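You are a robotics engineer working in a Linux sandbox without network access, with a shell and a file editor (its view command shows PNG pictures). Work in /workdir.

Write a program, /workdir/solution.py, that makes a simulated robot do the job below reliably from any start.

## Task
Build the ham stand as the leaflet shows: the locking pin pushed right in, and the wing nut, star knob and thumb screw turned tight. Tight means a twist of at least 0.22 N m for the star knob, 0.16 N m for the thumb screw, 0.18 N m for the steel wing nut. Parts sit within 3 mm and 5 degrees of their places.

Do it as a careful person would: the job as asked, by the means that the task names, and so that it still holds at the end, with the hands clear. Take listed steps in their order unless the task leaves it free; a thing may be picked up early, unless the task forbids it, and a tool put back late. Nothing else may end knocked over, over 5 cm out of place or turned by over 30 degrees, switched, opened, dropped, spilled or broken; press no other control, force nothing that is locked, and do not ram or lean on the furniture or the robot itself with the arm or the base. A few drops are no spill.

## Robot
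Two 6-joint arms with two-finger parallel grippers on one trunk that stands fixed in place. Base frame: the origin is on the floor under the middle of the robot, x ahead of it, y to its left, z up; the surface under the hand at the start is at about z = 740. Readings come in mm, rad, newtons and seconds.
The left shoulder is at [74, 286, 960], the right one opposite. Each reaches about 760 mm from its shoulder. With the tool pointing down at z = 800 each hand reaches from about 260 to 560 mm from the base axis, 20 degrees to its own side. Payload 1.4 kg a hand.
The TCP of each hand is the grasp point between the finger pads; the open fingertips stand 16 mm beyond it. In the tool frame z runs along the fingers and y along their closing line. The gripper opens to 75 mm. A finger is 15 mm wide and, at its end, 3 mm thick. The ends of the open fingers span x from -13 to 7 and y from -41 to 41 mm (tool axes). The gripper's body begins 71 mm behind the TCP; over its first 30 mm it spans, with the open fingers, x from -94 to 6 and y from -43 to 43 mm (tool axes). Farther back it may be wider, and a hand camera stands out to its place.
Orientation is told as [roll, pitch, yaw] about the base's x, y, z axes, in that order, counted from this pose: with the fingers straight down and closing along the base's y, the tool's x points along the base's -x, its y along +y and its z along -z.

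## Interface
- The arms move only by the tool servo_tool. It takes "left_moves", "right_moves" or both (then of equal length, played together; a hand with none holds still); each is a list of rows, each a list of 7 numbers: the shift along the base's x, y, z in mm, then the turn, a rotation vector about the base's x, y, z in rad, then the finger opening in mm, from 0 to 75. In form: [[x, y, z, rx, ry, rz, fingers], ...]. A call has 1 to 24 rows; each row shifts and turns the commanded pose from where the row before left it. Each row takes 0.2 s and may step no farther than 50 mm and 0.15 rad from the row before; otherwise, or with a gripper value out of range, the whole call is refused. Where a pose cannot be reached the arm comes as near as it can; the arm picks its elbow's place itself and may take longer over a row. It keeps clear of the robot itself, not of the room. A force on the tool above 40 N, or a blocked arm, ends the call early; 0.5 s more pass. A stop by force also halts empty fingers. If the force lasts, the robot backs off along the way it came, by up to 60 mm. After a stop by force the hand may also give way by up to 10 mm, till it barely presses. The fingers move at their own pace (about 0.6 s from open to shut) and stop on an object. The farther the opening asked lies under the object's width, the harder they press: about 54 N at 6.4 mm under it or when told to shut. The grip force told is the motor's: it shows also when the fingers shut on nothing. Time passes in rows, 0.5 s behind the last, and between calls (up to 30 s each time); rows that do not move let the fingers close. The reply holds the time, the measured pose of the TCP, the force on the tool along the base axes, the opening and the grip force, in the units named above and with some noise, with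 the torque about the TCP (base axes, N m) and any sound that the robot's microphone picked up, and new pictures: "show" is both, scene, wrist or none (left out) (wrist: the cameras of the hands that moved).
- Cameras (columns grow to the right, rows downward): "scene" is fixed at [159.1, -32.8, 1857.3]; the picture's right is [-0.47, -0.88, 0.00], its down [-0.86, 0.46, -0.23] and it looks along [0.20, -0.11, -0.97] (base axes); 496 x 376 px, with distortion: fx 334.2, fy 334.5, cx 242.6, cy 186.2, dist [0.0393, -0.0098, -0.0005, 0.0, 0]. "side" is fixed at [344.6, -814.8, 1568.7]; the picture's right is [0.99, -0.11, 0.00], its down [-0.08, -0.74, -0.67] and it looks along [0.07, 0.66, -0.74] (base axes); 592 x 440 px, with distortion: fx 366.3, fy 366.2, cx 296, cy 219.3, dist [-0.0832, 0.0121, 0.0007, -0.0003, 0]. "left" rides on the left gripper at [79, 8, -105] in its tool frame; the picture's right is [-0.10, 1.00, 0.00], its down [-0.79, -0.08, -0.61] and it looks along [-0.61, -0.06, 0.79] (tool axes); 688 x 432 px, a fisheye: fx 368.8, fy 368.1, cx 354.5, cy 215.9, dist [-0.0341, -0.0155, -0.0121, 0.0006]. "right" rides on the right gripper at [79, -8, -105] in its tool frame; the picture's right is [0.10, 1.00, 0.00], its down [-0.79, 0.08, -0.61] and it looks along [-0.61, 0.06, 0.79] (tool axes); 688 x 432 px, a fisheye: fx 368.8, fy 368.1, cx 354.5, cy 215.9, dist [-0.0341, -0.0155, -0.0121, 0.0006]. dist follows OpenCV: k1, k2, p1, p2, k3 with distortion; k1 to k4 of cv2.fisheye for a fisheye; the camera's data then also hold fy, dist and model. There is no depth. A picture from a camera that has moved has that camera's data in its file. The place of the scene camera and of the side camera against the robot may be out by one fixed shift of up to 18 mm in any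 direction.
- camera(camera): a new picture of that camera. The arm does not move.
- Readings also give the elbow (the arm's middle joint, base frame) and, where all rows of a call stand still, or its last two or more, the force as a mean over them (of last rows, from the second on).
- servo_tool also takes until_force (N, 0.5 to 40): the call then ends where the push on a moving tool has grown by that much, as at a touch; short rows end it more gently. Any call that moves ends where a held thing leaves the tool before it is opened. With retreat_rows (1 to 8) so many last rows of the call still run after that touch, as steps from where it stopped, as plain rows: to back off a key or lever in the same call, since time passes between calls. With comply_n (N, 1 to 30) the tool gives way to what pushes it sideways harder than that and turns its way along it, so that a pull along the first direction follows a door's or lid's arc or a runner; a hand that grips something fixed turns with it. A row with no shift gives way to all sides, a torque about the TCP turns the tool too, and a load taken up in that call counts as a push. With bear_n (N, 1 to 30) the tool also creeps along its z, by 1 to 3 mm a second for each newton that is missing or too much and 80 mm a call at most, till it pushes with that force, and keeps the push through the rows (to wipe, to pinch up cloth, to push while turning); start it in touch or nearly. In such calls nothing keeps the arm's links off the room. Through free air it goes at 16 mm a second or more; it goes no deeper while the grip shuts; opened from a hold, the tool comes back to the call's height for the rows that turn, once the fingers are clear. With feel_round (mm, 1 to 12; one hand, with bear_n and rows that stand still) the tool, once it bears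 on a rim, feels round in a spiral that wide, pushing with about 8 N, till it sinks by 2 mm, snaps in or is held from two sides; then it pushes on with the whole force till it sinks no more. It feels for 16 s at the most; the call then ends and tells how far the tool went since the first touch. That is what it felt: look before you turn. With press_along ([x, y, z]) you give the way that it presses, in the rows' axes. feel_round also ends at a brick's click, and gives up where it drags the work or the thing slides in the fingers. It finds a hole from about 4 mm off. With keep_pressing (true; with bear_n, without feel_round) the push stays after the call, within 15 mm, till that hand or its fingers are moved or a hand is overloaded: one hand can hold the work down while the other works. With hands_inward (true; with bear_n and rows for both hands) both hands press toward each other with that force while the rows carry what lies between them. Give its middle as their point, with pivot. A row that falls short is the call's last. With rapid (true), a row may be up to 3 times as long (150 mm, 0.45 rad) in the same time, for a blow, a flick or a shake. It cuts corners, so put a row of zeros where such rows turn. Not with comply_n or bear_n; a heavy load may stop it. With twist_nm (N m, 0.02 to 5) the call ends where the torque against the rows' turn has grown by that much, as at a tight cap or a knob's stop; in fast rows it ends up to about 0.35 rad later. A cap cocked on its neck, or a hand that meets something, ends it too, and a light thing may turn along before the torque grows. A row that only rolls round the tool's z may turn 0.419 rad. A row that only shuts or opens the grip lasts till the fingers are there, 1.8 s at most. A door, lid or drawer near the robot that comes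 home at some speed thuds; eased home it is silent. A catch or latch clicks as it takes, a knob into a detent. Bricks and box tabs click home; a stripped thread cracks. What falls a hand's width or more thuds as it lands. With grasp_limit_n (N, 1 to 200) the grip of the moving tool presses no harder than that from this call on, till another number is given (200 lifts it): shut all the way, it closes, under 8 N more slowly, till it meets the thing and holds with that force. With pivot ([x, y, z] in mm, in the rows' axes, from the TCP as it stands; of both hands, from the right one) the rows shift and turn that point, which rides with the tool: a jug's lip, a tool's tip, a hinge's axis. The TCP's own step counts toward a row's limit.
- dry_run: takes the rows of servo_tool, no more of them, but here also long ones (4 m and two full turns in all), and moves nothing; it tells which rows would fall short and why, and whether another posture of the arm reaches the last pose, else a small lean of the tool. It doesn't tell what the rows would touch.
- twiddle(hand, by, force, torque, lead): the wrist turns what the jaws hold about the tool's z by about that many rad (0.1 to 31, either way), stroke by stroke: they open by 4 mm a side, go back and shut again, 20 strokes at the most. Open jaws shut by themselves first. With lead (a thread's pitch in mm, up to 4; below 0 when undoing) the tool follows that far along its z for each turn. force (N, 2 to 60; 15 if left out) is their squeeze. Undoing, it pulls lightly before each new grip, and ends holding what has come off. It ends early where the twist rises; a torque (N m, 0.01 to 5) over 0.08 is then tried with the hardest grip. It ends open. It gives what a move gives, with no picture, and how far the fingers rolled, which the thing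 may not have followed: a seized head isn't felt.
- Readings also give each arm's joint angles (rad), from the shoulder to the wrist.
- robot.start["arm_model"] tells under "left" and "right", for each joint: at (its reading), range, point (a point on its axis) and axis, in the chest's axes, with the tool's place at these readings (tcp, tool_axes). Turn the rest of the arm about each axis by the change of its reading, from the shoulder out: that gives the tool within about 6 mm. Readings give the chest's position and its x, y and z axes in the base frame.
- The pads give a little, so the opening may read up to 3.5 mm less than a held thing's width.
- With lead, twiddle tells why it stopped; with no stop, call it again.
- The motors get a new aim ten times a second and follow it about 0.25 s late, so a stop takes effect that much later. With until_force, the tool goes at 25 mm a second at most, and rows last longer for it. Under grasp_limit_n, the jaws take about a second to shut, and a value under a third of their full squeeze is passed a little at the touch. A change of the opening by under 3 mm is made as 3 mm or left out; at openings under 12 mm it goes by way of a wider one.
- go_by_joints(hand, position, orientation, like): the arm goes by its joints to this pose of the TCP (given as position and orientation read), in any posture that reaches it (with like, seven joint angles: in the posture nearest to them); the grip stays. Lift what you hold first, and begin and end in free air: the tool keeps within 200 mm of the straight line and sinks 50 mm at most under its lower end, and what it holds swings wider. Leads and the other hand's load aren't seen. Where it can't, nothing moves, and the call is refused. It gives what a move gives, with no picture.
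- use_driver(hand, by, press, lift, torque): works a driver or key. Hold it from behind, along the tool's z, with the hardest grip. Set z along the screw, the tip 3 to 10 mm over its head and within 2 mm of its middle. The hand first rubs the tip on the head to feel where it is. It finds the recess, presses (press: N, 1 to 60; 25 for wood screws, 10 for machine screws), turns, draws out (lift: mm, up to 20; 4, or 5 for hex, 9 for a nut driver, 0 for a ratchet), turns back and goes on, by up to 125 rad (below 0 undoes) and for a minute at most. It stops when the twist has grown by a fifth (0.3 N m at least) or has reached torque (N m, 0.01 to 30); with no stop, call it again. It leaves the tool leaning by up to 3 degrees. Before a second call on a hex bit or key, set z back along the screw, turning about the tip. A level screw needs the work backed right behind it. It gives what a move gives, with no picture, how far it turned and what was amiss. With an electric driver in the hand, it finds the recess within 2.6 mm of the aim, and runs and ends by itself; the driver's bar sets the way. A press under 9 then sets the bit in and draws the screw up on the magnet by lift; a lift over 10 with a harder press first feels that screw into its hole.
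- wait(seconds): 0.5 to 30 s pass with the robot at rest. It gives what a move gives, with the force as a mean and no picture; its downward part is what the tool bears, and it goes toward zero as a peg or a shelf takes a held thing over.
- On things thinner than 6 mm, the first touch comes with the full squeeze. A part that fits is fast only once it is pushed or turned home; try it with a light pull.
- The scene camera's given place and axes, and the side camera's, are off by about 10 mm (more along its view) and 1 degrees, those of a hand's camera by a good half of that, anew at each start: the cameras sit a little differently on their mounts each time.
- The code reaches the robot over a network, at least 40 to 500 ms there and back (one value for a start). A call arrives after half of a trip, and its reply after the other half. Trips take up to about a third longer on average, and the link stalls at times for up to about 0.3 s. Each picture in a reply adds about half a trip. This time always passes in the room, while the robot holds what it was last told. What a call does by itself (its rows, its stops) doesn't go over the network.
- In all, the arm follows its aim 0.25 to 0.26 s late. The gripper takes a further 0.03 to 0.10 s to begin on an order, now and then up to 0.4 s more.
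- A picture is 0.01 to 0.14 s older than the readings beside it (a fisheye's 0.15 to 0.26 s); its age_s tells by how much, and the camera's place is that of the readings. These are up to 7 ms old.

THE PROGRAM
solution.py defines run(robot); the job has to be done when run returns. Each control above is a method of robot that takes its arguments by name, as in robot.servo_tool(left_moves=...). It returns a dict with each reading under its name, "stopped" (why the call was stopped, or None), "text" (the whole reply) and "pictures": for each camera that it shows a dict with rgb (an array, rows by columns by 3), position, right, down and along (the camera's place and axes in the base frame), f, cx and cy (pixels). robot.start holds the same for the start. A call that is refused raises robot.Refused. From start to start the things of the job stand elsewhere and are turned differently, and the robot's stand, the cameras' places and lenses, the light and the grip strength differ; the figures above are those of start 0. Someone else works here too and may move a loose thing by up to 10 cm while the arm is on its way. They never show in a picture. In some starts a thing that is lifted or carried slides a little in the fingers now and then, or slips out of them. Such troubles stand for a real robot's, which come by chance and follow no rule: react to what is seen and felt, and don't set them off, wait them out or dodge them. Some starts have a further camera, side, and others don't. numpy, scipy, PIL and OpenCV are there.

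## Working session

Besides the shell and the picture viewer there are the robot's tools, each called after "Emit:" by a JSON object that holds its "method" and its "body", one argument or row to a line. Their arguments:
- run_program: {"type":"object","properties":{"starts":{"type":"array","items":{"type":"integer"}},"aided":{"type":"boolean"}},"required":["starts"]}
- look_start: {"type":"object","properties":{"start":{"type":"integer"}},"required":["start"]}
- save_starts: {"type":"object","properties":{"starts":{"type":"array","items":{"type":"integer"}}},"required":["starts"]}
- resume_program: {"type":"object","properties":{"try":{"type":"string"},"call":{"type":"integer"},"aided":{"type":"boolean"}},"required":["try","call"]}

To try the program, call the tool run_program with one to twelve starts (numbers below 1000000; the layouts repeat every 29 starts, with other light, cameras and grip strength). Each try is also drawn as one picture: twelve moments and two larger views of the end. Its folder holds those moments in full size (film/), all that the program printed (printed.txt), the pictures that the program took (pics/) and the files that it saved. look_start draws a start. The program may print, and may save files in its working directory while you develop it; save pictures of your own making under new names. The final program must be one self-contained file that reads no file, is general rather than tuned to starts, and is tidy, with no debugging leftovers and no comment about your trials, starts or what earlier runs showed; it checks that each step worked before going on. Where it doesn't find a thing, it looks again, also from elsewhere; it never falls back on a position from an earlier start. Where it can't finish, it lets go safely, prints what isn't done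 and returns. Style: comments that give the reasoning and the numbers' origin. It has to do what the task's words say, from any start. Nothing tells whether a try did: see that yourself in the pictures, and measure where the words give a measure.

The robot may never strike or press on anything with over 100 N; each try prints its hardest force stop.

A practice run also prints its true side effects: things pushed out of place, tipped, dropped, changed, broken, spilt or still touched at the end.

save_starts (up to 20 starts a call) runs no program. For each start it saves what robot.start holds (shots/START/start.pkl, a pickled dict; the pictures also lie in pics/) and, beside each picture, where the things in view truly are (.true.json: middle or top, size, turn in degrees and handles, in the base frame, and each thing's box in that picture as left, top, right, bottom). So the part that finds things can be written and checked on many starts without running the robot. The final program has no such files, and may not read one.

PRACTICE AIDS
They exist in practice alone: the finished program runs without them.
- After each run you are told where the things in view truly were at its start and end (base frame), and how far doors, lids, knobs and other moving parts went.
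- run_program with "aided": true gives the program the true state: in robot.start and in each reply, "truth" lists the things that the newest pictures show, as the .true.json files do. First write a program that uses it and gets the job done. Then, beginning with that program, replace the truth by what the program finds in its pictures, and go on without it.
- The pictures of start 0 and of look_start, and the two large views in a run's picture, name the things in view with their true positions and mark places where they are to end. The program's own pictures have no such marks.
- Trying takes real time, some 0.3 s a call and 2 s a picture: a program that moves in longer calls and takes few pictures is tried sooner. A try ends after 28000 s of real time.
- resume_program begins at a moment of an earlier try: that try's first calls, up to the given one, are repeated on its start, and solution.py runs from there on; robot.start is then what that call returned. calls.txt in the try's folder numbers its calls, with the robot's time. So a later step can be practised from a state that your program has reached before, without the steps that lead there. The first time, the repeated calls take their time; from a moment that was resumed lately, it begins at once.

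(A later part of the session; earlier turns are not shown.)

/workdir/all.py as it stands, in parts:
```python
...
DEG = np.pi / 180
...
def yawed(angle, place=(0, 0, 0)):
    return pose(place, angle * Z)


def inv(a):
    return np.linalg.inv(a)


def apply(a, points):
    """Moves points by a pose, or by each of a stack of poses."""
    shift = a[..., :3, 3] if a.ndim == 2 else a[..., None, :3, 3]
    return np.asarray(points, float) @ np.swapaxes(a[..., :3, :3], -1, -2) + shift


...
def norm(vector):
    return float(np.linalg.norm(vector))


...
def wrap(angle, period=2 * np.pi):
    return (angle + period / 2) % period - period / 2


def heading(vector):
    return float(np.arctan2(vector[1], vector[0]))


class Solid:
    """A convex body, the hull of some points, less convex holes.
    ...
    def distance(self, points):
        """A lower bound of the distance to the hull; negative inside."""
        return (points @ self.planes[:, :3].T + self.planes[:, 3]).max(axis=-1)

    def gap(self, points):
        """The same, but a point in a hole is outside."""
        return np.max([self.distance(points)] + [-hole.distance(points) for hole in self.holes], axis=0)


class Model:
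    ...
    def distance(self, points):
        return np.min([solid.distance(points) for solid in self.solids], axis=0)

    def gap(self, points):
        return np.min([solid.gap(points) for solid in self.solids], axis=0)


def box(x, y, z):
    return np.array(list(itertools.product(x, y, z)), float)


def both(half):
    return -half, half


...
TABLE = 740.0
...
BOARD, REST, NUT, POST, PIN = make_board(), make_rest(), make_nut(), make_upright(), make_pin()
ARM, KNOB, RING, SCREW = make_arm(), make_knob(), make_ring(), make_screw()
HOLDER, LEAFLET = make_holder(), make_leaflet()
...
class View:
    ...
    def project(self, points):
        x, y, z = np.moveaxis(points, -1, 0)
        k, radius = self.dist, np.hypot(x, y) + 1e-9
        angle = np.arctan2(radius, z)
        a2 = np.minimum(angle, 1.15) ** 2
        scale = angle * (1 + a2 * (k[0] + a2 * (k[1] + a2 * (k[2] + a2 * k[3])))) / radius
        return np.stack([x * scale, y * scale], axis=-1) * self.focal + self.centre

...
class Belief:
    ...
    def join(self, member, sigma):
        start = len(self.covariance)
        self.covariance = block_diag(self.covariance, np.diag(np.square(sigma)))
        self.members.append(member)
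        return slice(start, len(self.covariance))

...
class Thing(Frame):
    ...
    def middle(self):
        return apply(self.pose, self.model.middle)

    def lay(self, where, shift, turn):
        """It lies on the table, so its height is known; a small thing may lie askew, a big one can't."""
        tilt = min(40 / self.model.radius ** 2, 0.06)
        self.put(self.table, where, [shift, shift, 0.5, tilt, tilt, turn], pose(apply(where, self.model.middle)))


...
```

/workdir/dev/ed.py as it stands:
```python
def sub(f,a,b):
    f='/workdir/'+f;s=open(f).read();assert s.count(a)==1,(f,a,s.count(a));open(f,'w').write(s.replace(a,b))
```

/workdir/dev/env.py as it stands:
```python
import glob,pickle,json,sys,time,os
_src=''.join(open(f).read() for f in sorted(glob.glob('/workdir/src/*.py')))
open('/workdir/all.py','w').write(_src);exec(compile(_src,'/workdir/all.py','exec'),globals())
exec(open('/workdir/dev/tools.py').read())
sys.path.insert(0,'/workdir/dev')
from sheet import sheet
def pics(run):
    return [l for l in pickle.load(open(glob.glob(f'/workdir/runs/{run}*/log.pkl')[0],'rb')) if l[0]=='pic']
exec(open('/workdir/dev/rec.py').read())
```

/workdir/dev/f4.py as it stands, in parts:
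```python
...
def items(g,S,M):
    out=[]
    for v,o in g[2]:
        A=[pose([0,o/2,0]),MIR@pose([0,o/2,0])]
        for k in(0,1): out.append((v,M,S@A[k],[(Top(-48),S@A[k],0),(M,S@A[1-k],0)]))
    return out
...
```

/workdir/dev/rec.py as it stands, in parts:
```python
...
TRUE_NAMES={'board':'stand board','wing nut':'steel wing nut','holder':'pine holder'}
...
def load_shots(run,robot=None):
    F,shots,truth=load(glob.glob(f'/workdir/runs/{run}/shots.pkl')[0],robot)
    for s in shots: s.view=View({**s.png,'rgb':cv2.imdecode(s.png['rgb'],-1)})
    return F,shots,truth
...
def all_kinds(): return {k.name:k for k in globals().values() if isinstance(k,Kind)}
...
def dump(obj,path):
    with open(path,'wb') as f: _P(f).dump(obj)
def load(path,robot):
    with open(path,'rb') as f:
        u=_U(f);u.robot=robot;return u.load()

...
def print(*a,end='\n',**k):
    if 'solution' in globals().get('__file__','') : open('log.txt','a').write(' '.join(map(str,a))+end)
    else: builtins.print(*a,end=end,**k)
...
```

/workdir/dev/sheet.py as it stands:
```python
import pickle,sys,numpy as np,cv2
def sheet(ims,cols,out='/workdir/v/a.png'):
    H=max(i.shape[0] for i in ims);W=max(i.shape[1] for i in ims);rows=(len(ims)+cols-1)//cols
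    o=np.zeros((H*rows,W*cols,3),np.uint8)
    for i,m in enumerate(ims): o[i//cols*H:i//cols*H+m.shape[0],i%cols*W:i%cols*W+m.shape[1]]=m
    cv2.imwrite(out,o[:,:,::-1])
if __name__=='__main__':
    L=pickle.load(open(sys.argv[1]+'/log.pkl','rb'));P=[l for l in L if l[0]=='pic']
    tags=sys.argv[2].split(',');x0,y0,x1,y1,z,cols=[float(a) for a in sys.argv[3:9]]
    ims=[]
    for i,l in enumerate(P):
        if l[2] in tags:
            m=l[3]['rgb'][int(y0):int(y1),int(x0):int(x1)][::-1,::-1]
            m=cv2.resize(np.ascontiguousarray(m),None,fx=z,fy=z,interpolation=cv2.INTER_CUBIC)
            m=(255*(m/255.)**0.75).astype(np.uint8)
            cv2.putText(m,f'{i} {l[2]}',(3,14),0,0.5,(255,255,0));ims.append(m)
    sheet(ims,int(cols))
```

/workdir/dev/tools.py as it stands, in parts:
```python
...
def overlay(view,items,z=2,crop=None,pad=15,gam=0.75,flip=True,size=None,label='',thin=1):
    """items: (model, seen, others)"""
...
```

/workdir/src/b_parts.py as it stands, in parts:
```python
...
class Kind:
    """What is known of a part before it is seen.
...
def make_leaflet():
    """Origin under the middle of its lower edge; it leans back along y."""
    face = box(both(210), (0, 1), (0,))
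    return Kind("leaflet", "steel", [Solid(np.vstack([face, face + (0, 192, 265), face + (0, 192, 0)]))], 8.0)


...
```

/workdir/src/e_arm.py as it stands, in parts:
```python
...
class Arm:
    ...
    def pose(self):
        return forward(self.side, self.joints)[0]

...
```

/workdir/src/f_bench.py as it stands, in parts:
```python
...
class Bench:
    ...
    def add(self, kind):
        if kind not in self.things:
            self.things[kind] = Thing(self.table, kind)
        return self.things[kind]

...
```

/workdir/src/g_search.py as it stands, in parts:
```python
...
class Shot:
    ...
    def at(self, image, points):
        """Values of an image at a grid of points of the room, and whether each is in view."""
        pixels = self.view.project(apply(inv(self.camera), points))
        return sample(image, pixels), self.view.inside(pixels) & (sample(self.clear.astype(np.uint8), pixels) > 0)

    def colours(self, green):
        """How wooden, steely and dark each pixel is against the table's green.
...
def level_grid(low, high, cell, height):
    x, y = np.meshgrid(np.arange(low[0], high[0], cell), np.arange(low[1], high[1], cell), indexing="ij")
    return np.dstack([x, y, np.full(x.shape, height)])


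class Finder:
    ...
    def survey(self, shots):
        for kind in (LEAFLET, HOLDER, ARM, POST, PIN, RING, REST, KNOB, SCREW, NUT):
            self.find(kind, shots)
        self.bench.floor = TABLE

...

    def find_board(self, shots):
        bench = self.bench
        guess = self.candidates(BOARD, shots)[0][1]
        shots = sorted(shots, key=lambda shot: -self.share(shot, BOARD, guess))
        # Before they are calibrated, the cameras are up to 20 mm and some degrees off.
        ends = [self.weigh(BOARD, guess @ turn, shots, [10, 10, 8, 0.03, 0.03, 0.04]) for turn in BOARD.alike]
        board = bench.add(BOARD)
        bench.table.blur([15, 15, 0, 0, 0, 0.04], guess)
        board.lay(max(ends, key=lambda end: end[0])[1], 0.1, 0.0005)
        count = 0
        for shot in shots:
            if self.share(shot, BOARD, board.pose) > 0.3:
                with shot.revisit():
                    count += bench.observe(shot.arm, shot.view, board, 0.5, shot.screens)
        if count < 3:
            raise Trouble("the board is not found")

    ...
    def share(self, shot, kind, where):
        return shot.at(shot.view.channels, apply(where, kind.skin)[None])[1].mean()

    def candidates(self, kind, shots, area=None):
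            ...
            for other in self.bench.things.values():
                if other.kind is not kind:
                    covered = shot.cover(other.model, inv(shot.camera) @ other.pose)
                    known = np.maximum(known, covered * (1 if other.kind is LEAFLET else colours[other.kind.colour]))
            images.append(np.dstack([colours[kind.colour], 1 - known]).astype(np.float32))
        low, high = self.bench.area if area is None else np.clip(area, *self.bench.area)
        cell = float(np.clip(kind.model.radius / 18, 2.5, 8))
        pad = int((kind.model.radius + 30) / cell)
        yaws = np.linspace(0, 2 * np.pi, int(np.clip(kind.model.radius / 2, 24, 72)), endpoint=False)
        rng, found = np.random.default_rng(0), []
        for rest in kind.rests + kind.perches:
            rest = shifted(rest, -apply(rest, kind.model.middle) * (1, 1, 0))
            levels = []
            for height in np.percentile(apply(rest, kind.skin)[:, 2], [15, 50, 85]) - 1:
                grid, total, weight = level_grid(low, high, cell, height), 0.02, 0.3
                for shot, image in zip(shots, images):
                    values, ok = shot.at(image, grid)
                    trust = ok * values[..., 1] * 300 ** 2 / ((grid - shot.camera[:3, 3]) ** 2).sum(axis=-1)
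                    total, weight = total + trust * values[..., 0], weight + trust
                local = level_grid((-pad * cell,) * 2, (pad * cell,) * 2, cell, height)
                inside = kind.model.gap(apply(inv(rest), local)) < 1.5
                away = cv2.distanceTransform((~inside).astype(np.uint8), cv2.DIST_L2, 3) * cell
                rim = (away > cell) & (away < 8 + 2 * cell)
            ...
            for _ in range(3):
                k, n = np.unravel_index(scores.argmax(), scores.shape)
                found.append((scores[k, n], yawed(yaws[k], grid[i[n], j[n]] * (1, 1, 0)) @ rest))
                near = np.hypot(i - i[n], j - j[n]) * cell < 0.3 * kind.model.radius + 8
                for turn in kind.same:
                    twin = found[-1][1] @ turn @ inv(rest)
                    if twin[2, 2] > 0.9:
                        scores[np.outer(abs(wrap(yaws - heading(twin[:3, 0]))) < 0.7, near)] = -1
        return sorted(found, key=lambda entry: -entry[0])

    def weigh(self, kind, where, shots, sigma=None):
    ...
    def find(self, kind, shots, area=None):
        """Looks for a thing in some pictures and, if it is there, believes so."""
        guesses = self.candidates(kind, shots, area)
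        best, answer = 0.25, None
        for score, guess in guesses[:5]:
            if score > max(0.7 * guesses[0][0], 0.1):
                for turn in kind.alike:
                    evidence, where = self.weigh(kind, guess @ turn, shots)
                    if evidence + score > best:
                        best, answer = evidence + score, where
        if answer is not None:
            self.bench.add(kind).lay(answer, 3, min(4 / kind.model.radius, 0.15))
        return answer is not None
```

```bash
cd /workdir; for d in runs/02[678]*; do echo -n "$(basename $d) $(head -1 $d/log.txt | cut -c1-70); "; done
```

```text
026_start0 call 56 22 [ 220. -756.  940.  532.]; 026_start1 call 57 22 [ 316. -652. 1036.  628.]; 026_start10 call 51 22 [ 276. -780. 1004.  508.]; 026_start11 call 52 22 [ 276. -612.  980.  660.]; 026_start12 call 55 22 [ 188. -660.  892.  620.]; 026_start3 call 56 22 [ 188. -708.  892.  572.]; 026_start4 call 55 22 [ 268. -692. 1020.  596.]; 026_start7 call 54 22 [ 236. -708.  932.  564.]; 026_start8 call 58 22 [ 172. -772.  876.  516.]; 026_start9 call 58 22 [ 188. -612.  884.  660.]; 027_start13 call 52 22 [ 228.   -652.    948.96  644.  ]; 027_start14 call 52 22 [ 276. -716. 1004.  556.]; 027_start15 call 58 22 [ 284. -716.  988.  572.]; 027_start16 call 55 22 [ 220. -644.  940.  628.]; 027_start17 call 54 22 [ 228. -668.  948.  612.]; 027_start18 call 53 22 [ 228.    -772.     946.096  508.   ]; 027_start19 call 58 22 [ 148. -764.  836.  524.]; 027_start2 call 57 22 [ 196. -708.  900.  572.]; 027_start5 call 58 22 [ 226.048 -684.     964.     604.   ]; 027_start6 call 57 22 [ 164.    -600.576  876.     676.   ]; 028_start20 call 56 22 [ 236. -668.  932.  604.]; 028_start21 call 51 22 [ 220. -700.  940.  588.]; 028_start22 call 55 22 [ 236.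 -668.  940.  612.]; 028_start23 call 53 22 [ 188. -612.  884.  660.]; 028_start24 call 56 22 [ 180. -764.  892.  516.]; 028_start25 call 56 22 [ 180. -716.  892.  564.]; 028_start26 call 51 22 [ 188. -812.  892.  460.]; 028_start27 call 52 22 [ 236. -748.  932.  524.]; 028_start28 call 53 22 [ 236. -660.  940.  620.]; 
```

```bash
cd /workdir/dev; cat > s2.py <<'EOF'
from env import *
from multiprocessing import Pool
def one(k):
    F,shots,truth=load_shots(f'02[678]_start{k}');B=F.bench;t0=time.process_time();info={}
    oc=F.candidates
    def cand(kind,*a,**kw):
        r=oc(kind,*a,**kw);info[kind.name]=r;return r
    F.candidates=cand
    F.survey(shots)
    P=[(t,truth[TRUE_NAMES.get(t.kind.name,t.kind.name)]) for t in B.things.values() if TRUE_NAMES.get(t.kind.name,t.kind.name) in truth]
    a=np.array([t.middle[0]+1j*t.middle[1] for t,_ in P]);b=np.array([u['centre'][0]+1j*u['centre'][1] for _,u in P]);w=np.array([t.kind is not LEAFLET for t,_ in P])*1.
    for _ in range(8):
        ca,cb=w@a/w.sum(),w@b/w.sum();r=w@((b-cb)*np.conj(a-ca));r/=abs(r)+1e-9;d=(a-ca)*r+cb-b;w=1/(1+abs(d)**2/4)
    out=[]
    for (t,u),e in zip(P,d):
        dy=wrap((heading(t.pose[:3,0])+np.angle(r))/DEG-u['yaw'],{'star knob':60,'upright':180,'leaflet':360,'wing nut':180,'thumb screw':180,'hoof ring':180}.get(t.kind.name,360))
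        if t.kind is KNOB: dy=wrap(dy-30,60)
        if t.kind is PIN: dy=wrap(dy,360)
        dz=t.middle[2]-u['centre'][2]
        if abs(e)>(25 if t.kind is LEAFLET else 6) or abs(dz)>3 or abs(dy)>10: out.append(f'{t.kind.name} {e.real:.0f},{e.imag:.0f},{dz:.0f} {dy:.0f}')
    for kind in (LEAFLET,HOLDER,ARM,POST,PIN,RING,REST,KNOB,SCREW,NUT):
        if kind not in B.things:
            u=truth.get(TRUE_NAMES.get(kind.name,kind.name));c=info.get(kind.name)
            m=apply(c[0][1],kind.model.middle);m=((m[0]+1j*m[1])-ca)*r+cb
            out.append(f'MISS {kind.name} score {c[0][0]:.2f},{c[1][0]:.2f} off {abs(m-complex(*u["centre"][:2])) if u else -1:.0f}')
    return f'{k} {time.process_time()-t0:.0f}s '+' | '.join(out)
if __name__=='__main__':
    with Pool(2) as p:
        for s in p.imap(one,[int(a) for a in sys.argv[1:]] or range(29)): print(s,flush=True)
EOF
export OMP_NUM_THREADS=1; time python s2.py
```

```text
0 34s upright -1,1,0 84 | thumb screw 153,-479,-31 -27 | wing nut 3,-6,-0 -34 | MISS leaflet score 0.24,0.23 off 16
1 34s leaflet 4,2,-0 -179 | upright 0,-0,0 84
2 31s MISS leaflet score 0.23,0.23 off 20
3 32s wing nut 3,1,-0 11 | MISS leaflet score 0.25,0.25 off 18
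4 33s upright 2,-2,0 86 | thumb screw 6,-1,0 -3 | MISS leaflet score 0.21,0.21 off 21
5 35s leaflet 3,-1,-0 -179 | upright 1,1,0 -90
6 33s leaflet 9,-3,-0 -179 | upright 2,2,0 89
7 33s leaflet 3,2,-0 180 | MISS hoof ring score 0.37,0.36 off 214
8 31s MISS leaflet score 0.26,0.21 off 23
9 29s upright -0,0,0 89 | thumb screw 110,-488,-31 7 | wing nut 328,215,4 -5 | MISS leaflet score 0.24,0.24 off 91
10 32s thumb screw 74,-483,0 -35 | wing nut 1,-1,-0 11 | MISS leaflet score 0.23,0.22 off 107
11 30s MISS leaflet score 0.24,0.23 off 132
12 31s MISS leaflet score 0.24,0.23 off 15
13 33s MISS leaflet score 0.24,0.23 off 22
14 33s thumb screw 2,6,0 -1 | MISS leaflet score 0.24,0.20 off 18
15 32s MISS leaflet score 0.28,0.27 off 92
16 36s leaflet 2,-3,-1 -180 | wing nut 7,3,-0 79
17 33s upright 1,-1,0 89 | MISS leaflet score 0.24,0.23 off 19
18 37s leaflet 2,6,-1 -180 | wing nut -1,2,-0 -30
19 37s board 1,-1,3 -0 | thumb screw -15,-526,-31 67 | wing nut 300,-230,-0 -13 | MISS leaflet score 0.27,0.21 off 16
20 36s upright 1,0,0 88 | MISS leaflet score 0.20,0.19 off 9
21 37s upright 1,-0,0 -88 | thumb screw 240,-415,-24 -26 | MISS leaflet score 0.22,0.21 off 74
22 32s wing nut 1,-1,-0 11 | MISS leaflet score 0.20,0.19 off 5
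23 32s upright 1,0,0 -89 | wing nut 3,-1,-0 -12 | MISS leaflet score 0.25,0.22 off 70
24 31s upright 1,1,0 89 | thumb screw 174,-463,-31 89 | MISS leaflet score 0.24,0.24 off 21
25 31s MISS leaflet score 0.28,0.25 off 72
26 33s MISS leaflet score 0.23,0.22 off 51
27 33s MISS leaflet score 0.25,0.22 off 19
28 33s wing nut 4,-4,-0 -30 | MISS leaflet score 0.22,0.18 off 10
real	8m26.065s
user	15m21.731s
sys	0m50.132s
```

```bash
cd /workdir/dev; cat > /tmp/p.py <<'EOF'
import sys;sys.path.insert(0,'/workdir/dev')
from env import *
ims=[]
for k,idx in((9,(1,2,4,7,8,10)),(11,(1,2,4,7,8,10))):
    F,shots,truth=load_shots(f'02[678]_start{k}')
    for i in idx: ims.append(cv2.resize(shots[i].view.rgb[::-1,::-1],None,fx=.5,fy=.5,interpolation=cv2.INTER_AREA))
sheet(ims,3)
EOF
python /tmp/p.py
```

```text
(no output)
```

View /workdir/v/a.png

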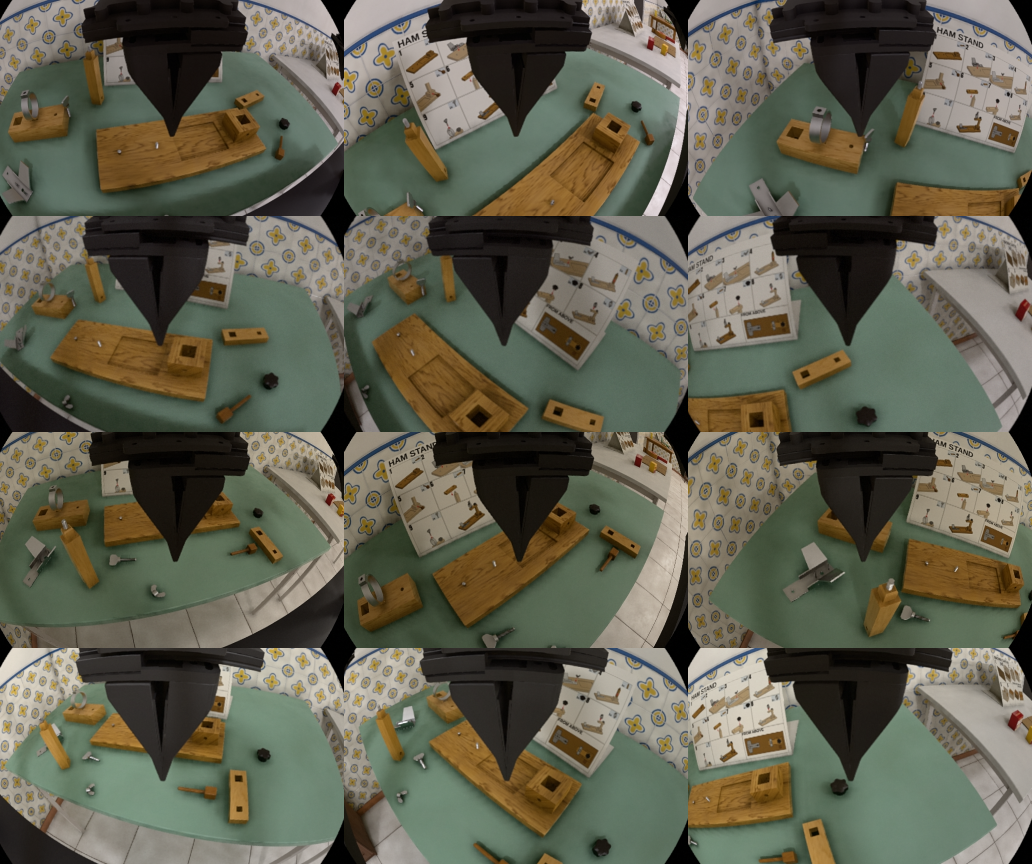

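```bash
cd /workdir/dev; python - <<'EOF'
from ed import sub
f='src/g_search.py'
sub(f,'''            for height in np.percentile(apply(rest, kind.skin)[:, 2], [15, 50, 85]) - 1:
''','''            # Higher up, the white leaflet has the white wall behind it.
            for height in np.percentile(apply(rest, kind.skin)[:, 2], [0, 48] if kind is LEAFLET else [15, 50, 85]) - 1:
''')
sub(f,'''        yaws = np.linspace(0, 2 * np.pi, int(np.clip(kind.model.radius / 2, 24, 72)), endpoint=False)
''','''        yaws = np.linspace(0, 2 * np.pi, int(np.clip(kind.model.radius / 2, 24, 72)), endpoint=False)
        if kind is LEAFLET:  # it faces the robot
            yaws = np.arange(-135, -45, 3) * DEG
''')
sub(f,'''        return sorted(found, key=lambda entry: -entry[0])
''','''        return sorted((entry for entry in found if self.vacant(kind, entry[1])), key=lambda entry: -entry[0])

    def vacant(self, kind, where):
        """Whether a pose leaves the known things their room."""
        skin = apply(where, kind.skin)
        return all((other.model.gap(apply(inv(other.pose), skin)) < -3).mean() < 0.1
                   for other in self.bench.things.values() if other.kind is not kind)
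''')
sub(f,'''        best, answer = 0.25, None
''','''        best, answer = 0.1, None
''')
sub(f,'''                    if evidence + score > best:''','''                    self.log.append((kind, score, evidence, where))
                    if evidence + score > best:''')
sub(f,'''        best, answer = 0.1, None
''','''        best, answer, self.log = 0.1, None, []
''')
EOF
cat > s2.py <<'EOF'
from env import *
from multiprocessing import Pool
ORDER=(LEAFLET,HOLDER,ARM,POST,PIN,RING,REST,KNOB,SCREW,NUT)
def one(k):
    F,shots,truth=load_shots(f'02[678]_start{k}');B=F.bench;t0=time.process_time();info={}
    cache=f'/workdir/dev/cache/{k}.pkl';old=pickle.load(open(cache,'rb')) if os.path.exists(cache) else {}
    for kind in ORDER:
        if KINDS and kind.name not in KINDS and kind.name in old: B.add(kind).lay(old[kind.name],3,.1)
        else: F.find(kind,shots);info[kind]=F.log
    pickle.dump({kk.name:t.pose for kk,t in B.things.items()},open(cache,'wb'))
    P=[(t,truth[TRUE_NAMES.get(t.kind.name,t.kind.name)]) for t in B.things.values() if TRUE_NAMES.get(t.kind.name,t.kind.name) in truth]
    a=np.array([t.middle[0]+1j*t.middle[1] for t,_ in P]);b=np.array([u['centre'][0]+1j*u['centre'][1] for _,u in P]);w=np.array([t.kind is not LEAFLET for t,_ in P])*1.
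    for _ in range(8):
        ca,cb=w@a/w.sum(),w@b/w.sum();r=w@((b-cb)*np.conj(a-ca));r/=abs(r)+1e-9;d=(a-ca)*r+cb-b;w=1/(1+abs(d)**2/4)
    out=[]
    def off(kind,where):
        u=truth[TRUE_NAMES.get(kind.name,kind.name)];m=apply(where,kind.model.middle);return np.hypot(abs(((m[0]+1j*m[1])-ca)*r+cb-complex(*u["centre"][:2])),m[2]-u['centre'][2])
    for kind,log in info.items():
        log=sorted(log,key=lambda e:-e[1]-e[2]);t=B.things.get(kind);u=truth[TRUE_NAMES.get(kind.name,kind.name)]
        dy=t and wrap((heading(t.pose[:3,0])+np.angle(r))/DEG-u['yaw']-30*(kind is KNOB),{KNOB:60,POST:90,NUT:180,SCREW:180,RING:180}.get(kind,360))
        if not t or off(kind,t.pose)>(20 if kind is LEAFLET else 7) or abs(dy)>(35 if kind is NUT else 8):
            out.append(f'{kind.name} dy {dy or 0:.0f} '+' '.join(f'({s:.2f} {e:.2f} {off(kind,wh):.0f})' for _,s,e,wh in log[:4]))
        elif KINDS and log: out.append(f'ok {log[0][1]:.2f} {log[0][2]:.2f}')
    return f'{k} '+' | '.join(out)
KINDS=[a for a in sys.argv[1:] if not a.isdigit()]
if __name__=='__main__':
    os.makedirs('cache',exist_ok=True)
    with Pool(2) as p:
        for s in p.imap(one,[int(a) for a in sys.argv[1:] if a.isdigit()] or range(29)): print(s,flush=True)
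EOF
export OMP_NUM_THREADS=1; time python s2.py
```

```text
0 leaflet dy 0 (0.25 -0.16 65) (0.26 -0.19 149) (0.26 -0.20 84) | thumb screw dy -27 (0.39 -0.13 504) (0.42 -0.17 507) (0.38 -0.15 525) (0.39 -0.18 525)
1 leaflet dy -4 (0.30 -0.09 79) (0.25 -0.14 116) (0.29 -0.19 145)
2 leaflet dy 20 (0.29 -0.18 83) (0.29 -0.20 156) (0.24 -0.20 27)
3 leaflet dy 1 (0.30 -0.14 59) (0.28 -0.19 171) (0.25 -0.20 55)
4 leaflet dy -6 (0.26 -0.15 101) (0.25 -0.18 172) (0.22 -0.18 156)
5 leaflet dy 1 (0.25 -0.07 51) (0.28 -0.17 102) (0.25 -0.17 238) | thumb screw dy 39 (0.44 -0.12 325) (0.43 -0.14 11) (0.41 -0.17 322) (0.38 -0.14 354) | wing nut dy 64 (0.50 -0.12 338) (0.47 -0.14 343) (0.46 -0.18 342) (0.40 -0.17 109)
6 leaflet dy -1 (0.28 -0.10 58) (0.25 -0.18 150) (0.25 -0.20 15)
7 leaflet dy -14 (0.25 -0.15 36) (0.25 -0.20 15) (0.25 -0.21 154) | hoof ring dy -29 (0.36 -0.18 178) (0.33 -0.16 2) (0.37 -0.21 224) (0.36 -0.22 214)
8 leaflet dy 0 (0.26 -0.18 50) (0.24 -0.20 98) (0.23 -0.23 154)
9 leaflet dy 9 (0.30 -0.19 71) (0.25 -0.19 157) (0.25 -0.20 71) | thumb screw dy -20 (0.46 -0.03 7) (0.46 -0.06 3) (0.46 -0.09 7) (0.45 -0.13 2) | wing nut dy -73 (0.47 -0.01 9) (0.47 -0.09 9) (0.44 -0.14 18) (0.43 -0.16 526)
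10 leaflet dy 5 (0.29 -0.11 102) (0.28 -0.18 169) (0.24 -0.20 113) | thumb screw dy -35 (0.41 -0.13 489) (0.40 -0.18 491) (0.41 -0.19 282) (0.39 -0.18 514)
11 leaflet dy 0 (0.24 -0.14 66) (0.27 -0.18 87) (0.24 -0.17 183)
12 leaflet dy 8 (0.27 -0.13 82) (0.23 -0.12 80) (0.24 -0.16 231)
13 leaflet dy 0 (0.30 -0.14 113) (0.25 -0.14 131) (0.26 -0.16 151) | thumb screw dy 6 (0.43 -0.10 14) (0.43 -0.17 465) (0.43 -0.19 466) (0.40 -0.17 491)
14 leaflet dy 12 (0.27 -0.13 102) (0.24 -0.16 183) (0.22 -0.15 151)
15 leaflet dy 3 (0.32 -0.14 70) (0.30 -0.16 96) (0.28 -0.20 123)
16 leaflet dy 1 (0.28 -0.10 84) (0.28 -0.18 157) (0.24 -0.15 69) | thumb screw dy -72 (0.41 -0.13 282) (0.42 -0.15 282) (0.43 -0.17 10) (0.37 -0.20 314) | wing nut dy 69 (0.53 -0.10 347) (0.52 -0.13 351) (0.53 -0.18 350) (0.46 -0.18 349)
17 leaflet dy 6 (0.28 -0.14 103) (0.24 -0.16 95) (0.25 -0.21 173)
18 leaflet dy 2 (0.28 -0.13 61) (0.25 -0.15 123) (0.24 -0.19 87)
19 leaflet dy 18 (0.26 -0.14 54) (0.25 -0.20 73) (0.24 -0.20 120) | thumb screw dy -42 (0.37 -0.25 148) (0.32 -0.23 134) (0.30 -0.24 199) (0.32 -0.31 163)
20 leaflet dy 0 (0.27 -0.20 78) (0.25 -0.19 164) (0.21 -0.19 109)
21 leaflet dy -9 (0.25 -0.13 149) (0.24 -0.16 93) (0.24 -0.22 37) | thumb screw dy -26 (0.43 -0.13 480) (0.43 -0.14 477) (0.40 -0.11 505) (0.41 -0.16 505)
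22 leaflet dy 9 (0.25 -0.12 72) (0.23 -0.16 185) (0.20 -0.15 72)
23 leaflet dy 1 (0.29 -0.15 70) (0.27 -0.18 145) (0.23 -0.21 89)
24 leaflet dy 18 (0.27 -0.13 52) (0.32 -0.19 73) (0.27 -0.17 180) | thumb screw dy 89 (0.46 -0.02 495) (0.43 -0.07 516) (0.49 -0.15 333) (0.46 -0.13 493)
25 leaflet dy 17 (0.33 -0.15 75) (0.27 -0.17 80) (0.26 -0.20 67)
26 leaflet dy 3 (0.30 -0.15 62) (0.26 -0.21 198) (0.26 -0.23 174)
27 leaflet dy 15 (0.29 -0.12 63) (0.25 -0.15 158) (0.25 -0.19 54)
28 leaflet dy 1 (0.24 -0.13 57) (0.25 -0.21 153) (0.22 -0.23 53)
real	8m13.294s
user	14m54.770s
sys	0m52.462s
```

```bash
cd /workdir/dev; cat > /tmp/p.py <<'EOF'
import sys;sys.path.insert(0,'/workdir/dev')
from env import *
ims=[]
for k in (0,5,9,11,21,24):
    F,shots,truth=load_shots(f'02[678]_start{k}');grid=level_grid((150,-700),(1050,600),4,TABLE);g=0;n=0
    for s in shots:
        v,ok=s.at(s.view.channels,grid);g=g+ok*(abs(v-F.green[s.arm])[...,1:].max(axis=-1)<0.07);n=n+ok
    im=np.dstack([255*(g>0),255*g/np.maximum(n,1),n*15]).astype(np.uint8);u=truth['leaflet']
    P=apply(yawed(u['yaw']*DEG,u['centre']),box(both(210),both(96),(0,)))[[0,1,3,2]]
    cv2.polylines(im,[((P[:,[1,0]]-(-700,150))/4).astype(np.int32)],True,(255,0,0));ims.append(cv2.resize(im[::-1,::-1],None,fx=1.4,fy=1.4))
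sheet(ims,3)
EOF
python /tmp/p.py
```

```text
(no output)
```

View /workdir/v/a.png

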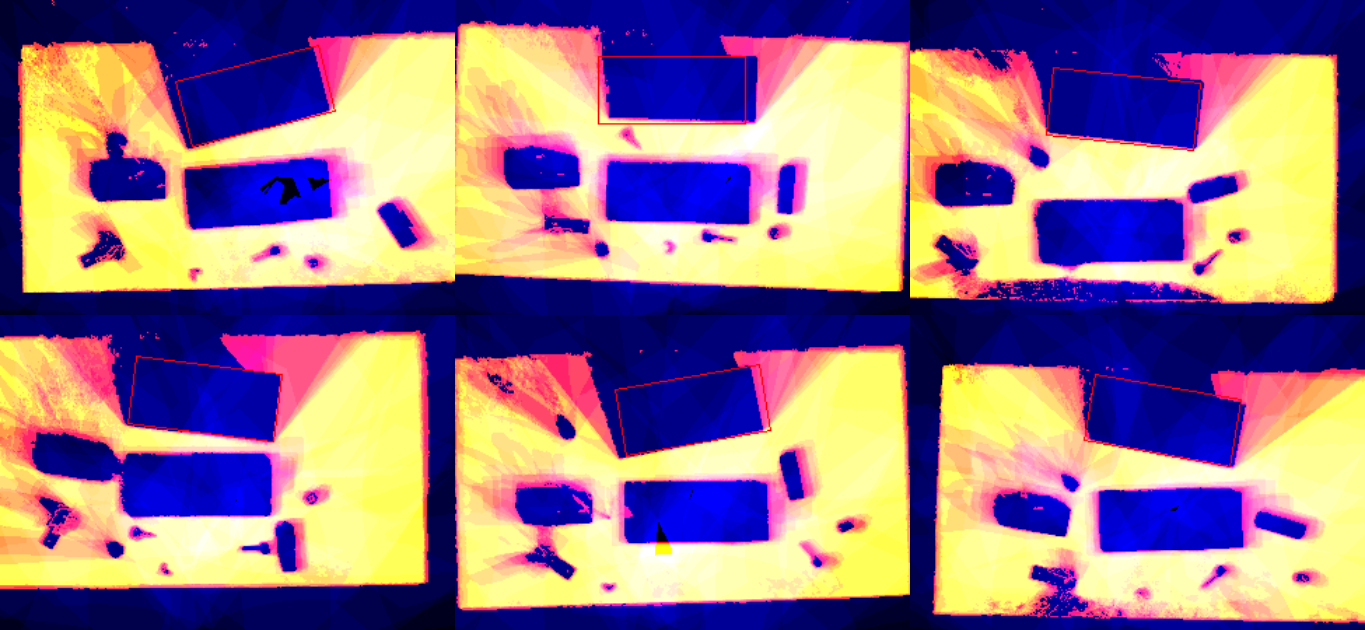

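```bash
cd /workdir/dev; python - <<'EOF'
from ed import sub
f='src/g_search.py'
sub(f,'''            # Higher up, the white leaflet has the white wall behind it.
            for height in np.percentile(apply(rest, kind.skin)[:, 2], [0, 48] if kind is LEAFLET else [15, 50, 85]) - 1:
''','''            for height in np.percentile(apply(rest, kind.skin)[:, 2], [15, 50, 85]) - 1:
''')
sub(f,'''        if kind is LEAFLET:  # it faces the robot
            yaws = np.arange(-135, -45, 3) * DEG
''','')
sub(f,'''    def find_board(self, shots):''','''    def find_leaflet(self, shots):
        """It stands on a patch of table that no picture shows, facing the robot; green shows before and beside it."""
        grid, board = level_grid((100, -900), (1100, 900), 8, TABLE), self.bench.things[BOARD]
        free = np.zeros(grid.shape[:2])
        for shot in shots:
            values, ok = shot.at(shot.view.channels, grid)
            free = np.maximum(free, ok & (abs(values - self.green[shot.arm])[..., 1:].max(axis=-1) < 0.07))
        free[BOARD.model.distance(apply(inv(board.pose), grid + 10 * Z)) < 8] = 0.5
        found = []
        for yaw in np.arange(-135, -45, 2) * DEG:
            x, y, _ = np.moveaxis(apply(yawed(-yaw), level_grid((-320, -320), (321, 321), 8, 0)), -1, 0)
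            inside = (abs(x) < 206) & (y > 4) & (y < 190)
            before, beside = (abs(x) < 210) & (abs(y + 12) < 10), (abs(abs(x) - 225) < 12) & (abs(y - 40) < 50)
            scores = cv2.filter2D(free, -1, sum(sign * part / part.sum() for sign, part in ((-2, inside), (1, before), (1, beside))))
            found.append((scores.max(), yawed(yaw, grid.reshape(-1, 3)[scores.argmax()])))
        score, where = max(found, key=lambda entry: entry[0])
        if score > 1:  # of 2
            self.bench.add(LEAFLET).lay(where, 8, 0.03)

    def find_board(self, shots):''')
sub(f,'''        for kind in (LEAFLET, HOLDER, ARM, POST, PIN, RING, REST, KNOB, SCREW, NUT):
''','''        self.find_leaflet(shots)
        for kind in (HOLDER, ARM, POST, PIN, RING, REST, KNOB, SCREW, NUT):
''')
sub('dev/s2.py',"        else: F.find(kind,shots);info[kind]=F.log","        elif kind is LEAFLET: F.find_leaflet(shots);info[kind]=[]\n        else: F.find(kind,shots);info[kind]=F.log")
EOF
export OMP_NUM_THREADS=1; time python s2.py leaflet | tr '\n' ';' | cut -c1-1500; cat > /tmp/p.py <<'EOF'
import sys;sys.path.insert(0,'/workdir/dev')
from env import *
ims=[]
for k,kind in ((10,SCREW),(5,SCREW),(0,SCREW),(16,NUT)):
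    F,shots,truth=load_shots(f'02[678]_start{k}');B=F.bench;old=pickle.load(open(f'/workdir/dev/cache/{k}.pkl','rb'))
    for kk in all_kinds().values():
        if kk.name in old and kk not in(SCREW,NUT): B.add(kk).lay(old[kk.name],3,.1)
    u=truth[TRUE_NAMES.get(kind.name,kind.name)]
    for where in (old[kind.name],pose(u['centre'])@pose(-kind.model.middle)):
        m=apply(where,kind.model.middle)
        for s in sorted(shots,key=lambda s:-F.share(s,kind,where)/norm(s.camera[:3,3]-m))[:2]:
            c=s.view.project(apply(inv(s.camera),m));x0,y0=np.clip(c-45,0,(598,342)).astype(int);crop=(x0,y0,x0+90,y0+90)
            ims.append(overlay(s.view,[(kind.model,inv(s.camera)@where,[])],crop=crop,z=2,flip=False,thin=4))
            col=s.colours(F.green[s.arm]);ims.append(cv2.resize((255*np.dstack([col['wood'],col['steel'],col['dark']]))[y0:y0+90,x0:x0+90].astype(np.uint8),None,fx=2,fy=2))
sheet(ims,8)
EOF
python /tmp/p.py
```

```text
0 ;1 ;2 ;3 ;4 ;5 ;6 ;7 ;8 ;9 ;10 ;11 ;12 ;13 ;14 ;15 ;16 ;17 ;18 ;19 ;20 ;21 ;22 ;23 ;24 ;25 ;26 ;27 ;28 ;
real	0m14.553s
user	0m26.544s
sys	0m0.775s
```

View /workdir/v/a.png

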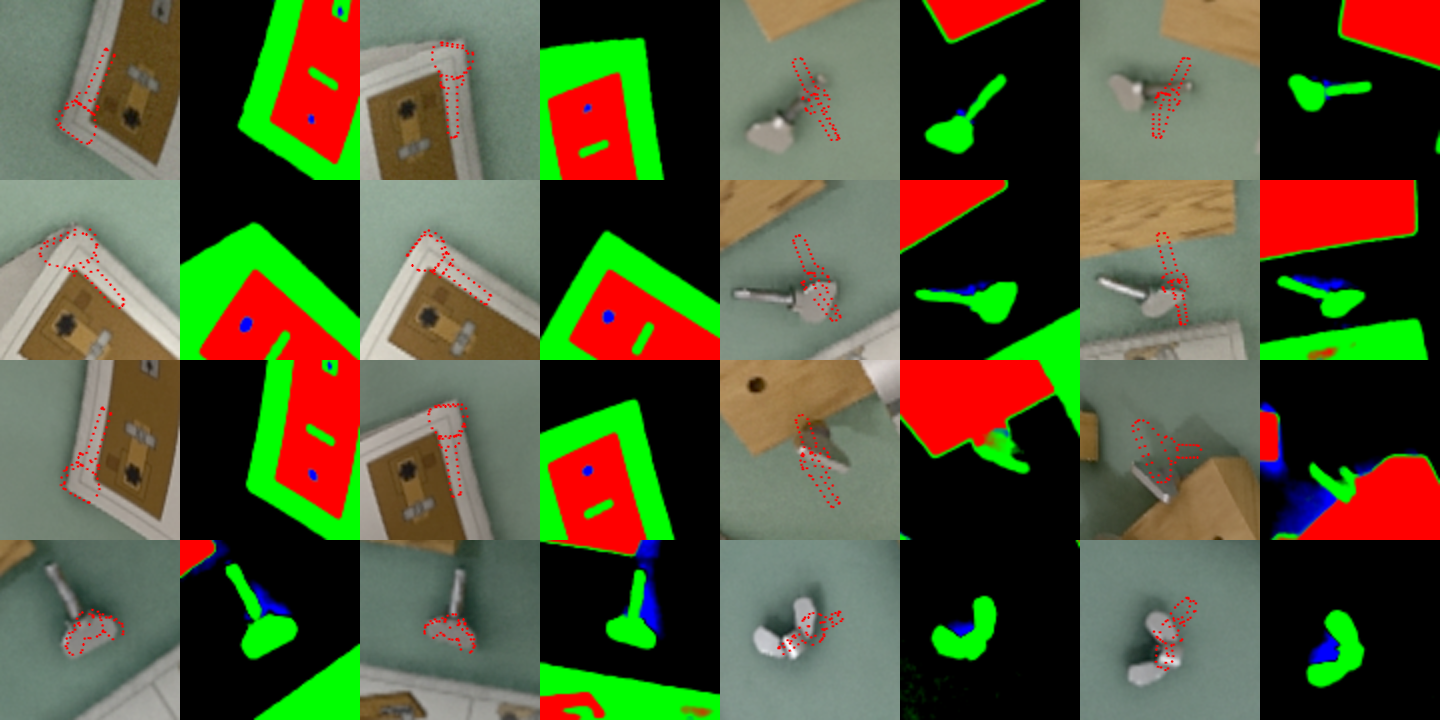

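```bash
cd /workdir/dev; python - <<'EOF'
from ed import sub
sub('src/b_parts.py','''    """Origin under the middle of its lower edge; it leans back along y."""
    face = box(both(210), (0, 1), (0,))
    return Kind("leaflet", "steel", [Solid(np.vstack([face, face + (0, 192, 265), face + (0, 192, 0)]))], 8.0)''','''    """Origin under the middle of its lower edge; it leans back along y. Made 12 mm too big, as it is only kept clear of."""
    foot, top = box(both(222), (-12, 205), (0, 8)), box(both(222), (180, 205), (275,))
    return Kind("leaflet", "steel", [Solid(np.vstack([foot, top]))], 8.0)''')
EOF
export OMP_NUM_THREADS=1; rm cache/*; time python s2.py | grep -v '^[0-9]* $'
```

```text
0 thumb screw dy -32 (0.40 -0.18 650) (0.39 -0.18 485) (0.38 -0.22 665) (0.34 -0.18 490)
7 hoof ring dy 77 (0.37 -0.21 224) (0.32 -0.16 2) (0.36 -0.22 214) (0.33 -0.22 221)
9 thumb screw dy -20 (0.46 -0.03 7) (0.46 -0.06 3) (0.46 -0.09 7) (0.45 -0.10 8) | wing nut dy -73 (0.47 -0.01 10) (0.47 -0.09 10) (0.44 -0.14 18) (0.36 -0.10 14)
16 wing nut dy 79 (0.46 -0.02 8) (0.47 -0.06 7) (0.49 -0.10 15) (0.43 -0.22 387)
19 thumb screw dy 16 (0.28 -0.13 338) (0.29 -0.15 416) (0.29 -0.15 395) (0.29 -0.15 339)
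20 upright dy -20 (0.42 0.05 2) (0.43 0.04 3) (0.42 0.04 3) (0.43 0.04 3)
21 thumb screw dy -30 (0.38 -0.19 565) (0.33 -0.15 543) (0.38 -0.23 600) (0.36 -0.23 582)
24 thumb screw dy -64 (0.34 -0.18 307) (0.34 -0.17 358) (0.31 -0.15 359) (0.31 -0.17 328) | wing nut dy 12 (0.36 -0.05 369) (0.40 -0.19 462)
real	7m35.886s
user	14m24.733s
sys	0m12.201s
```

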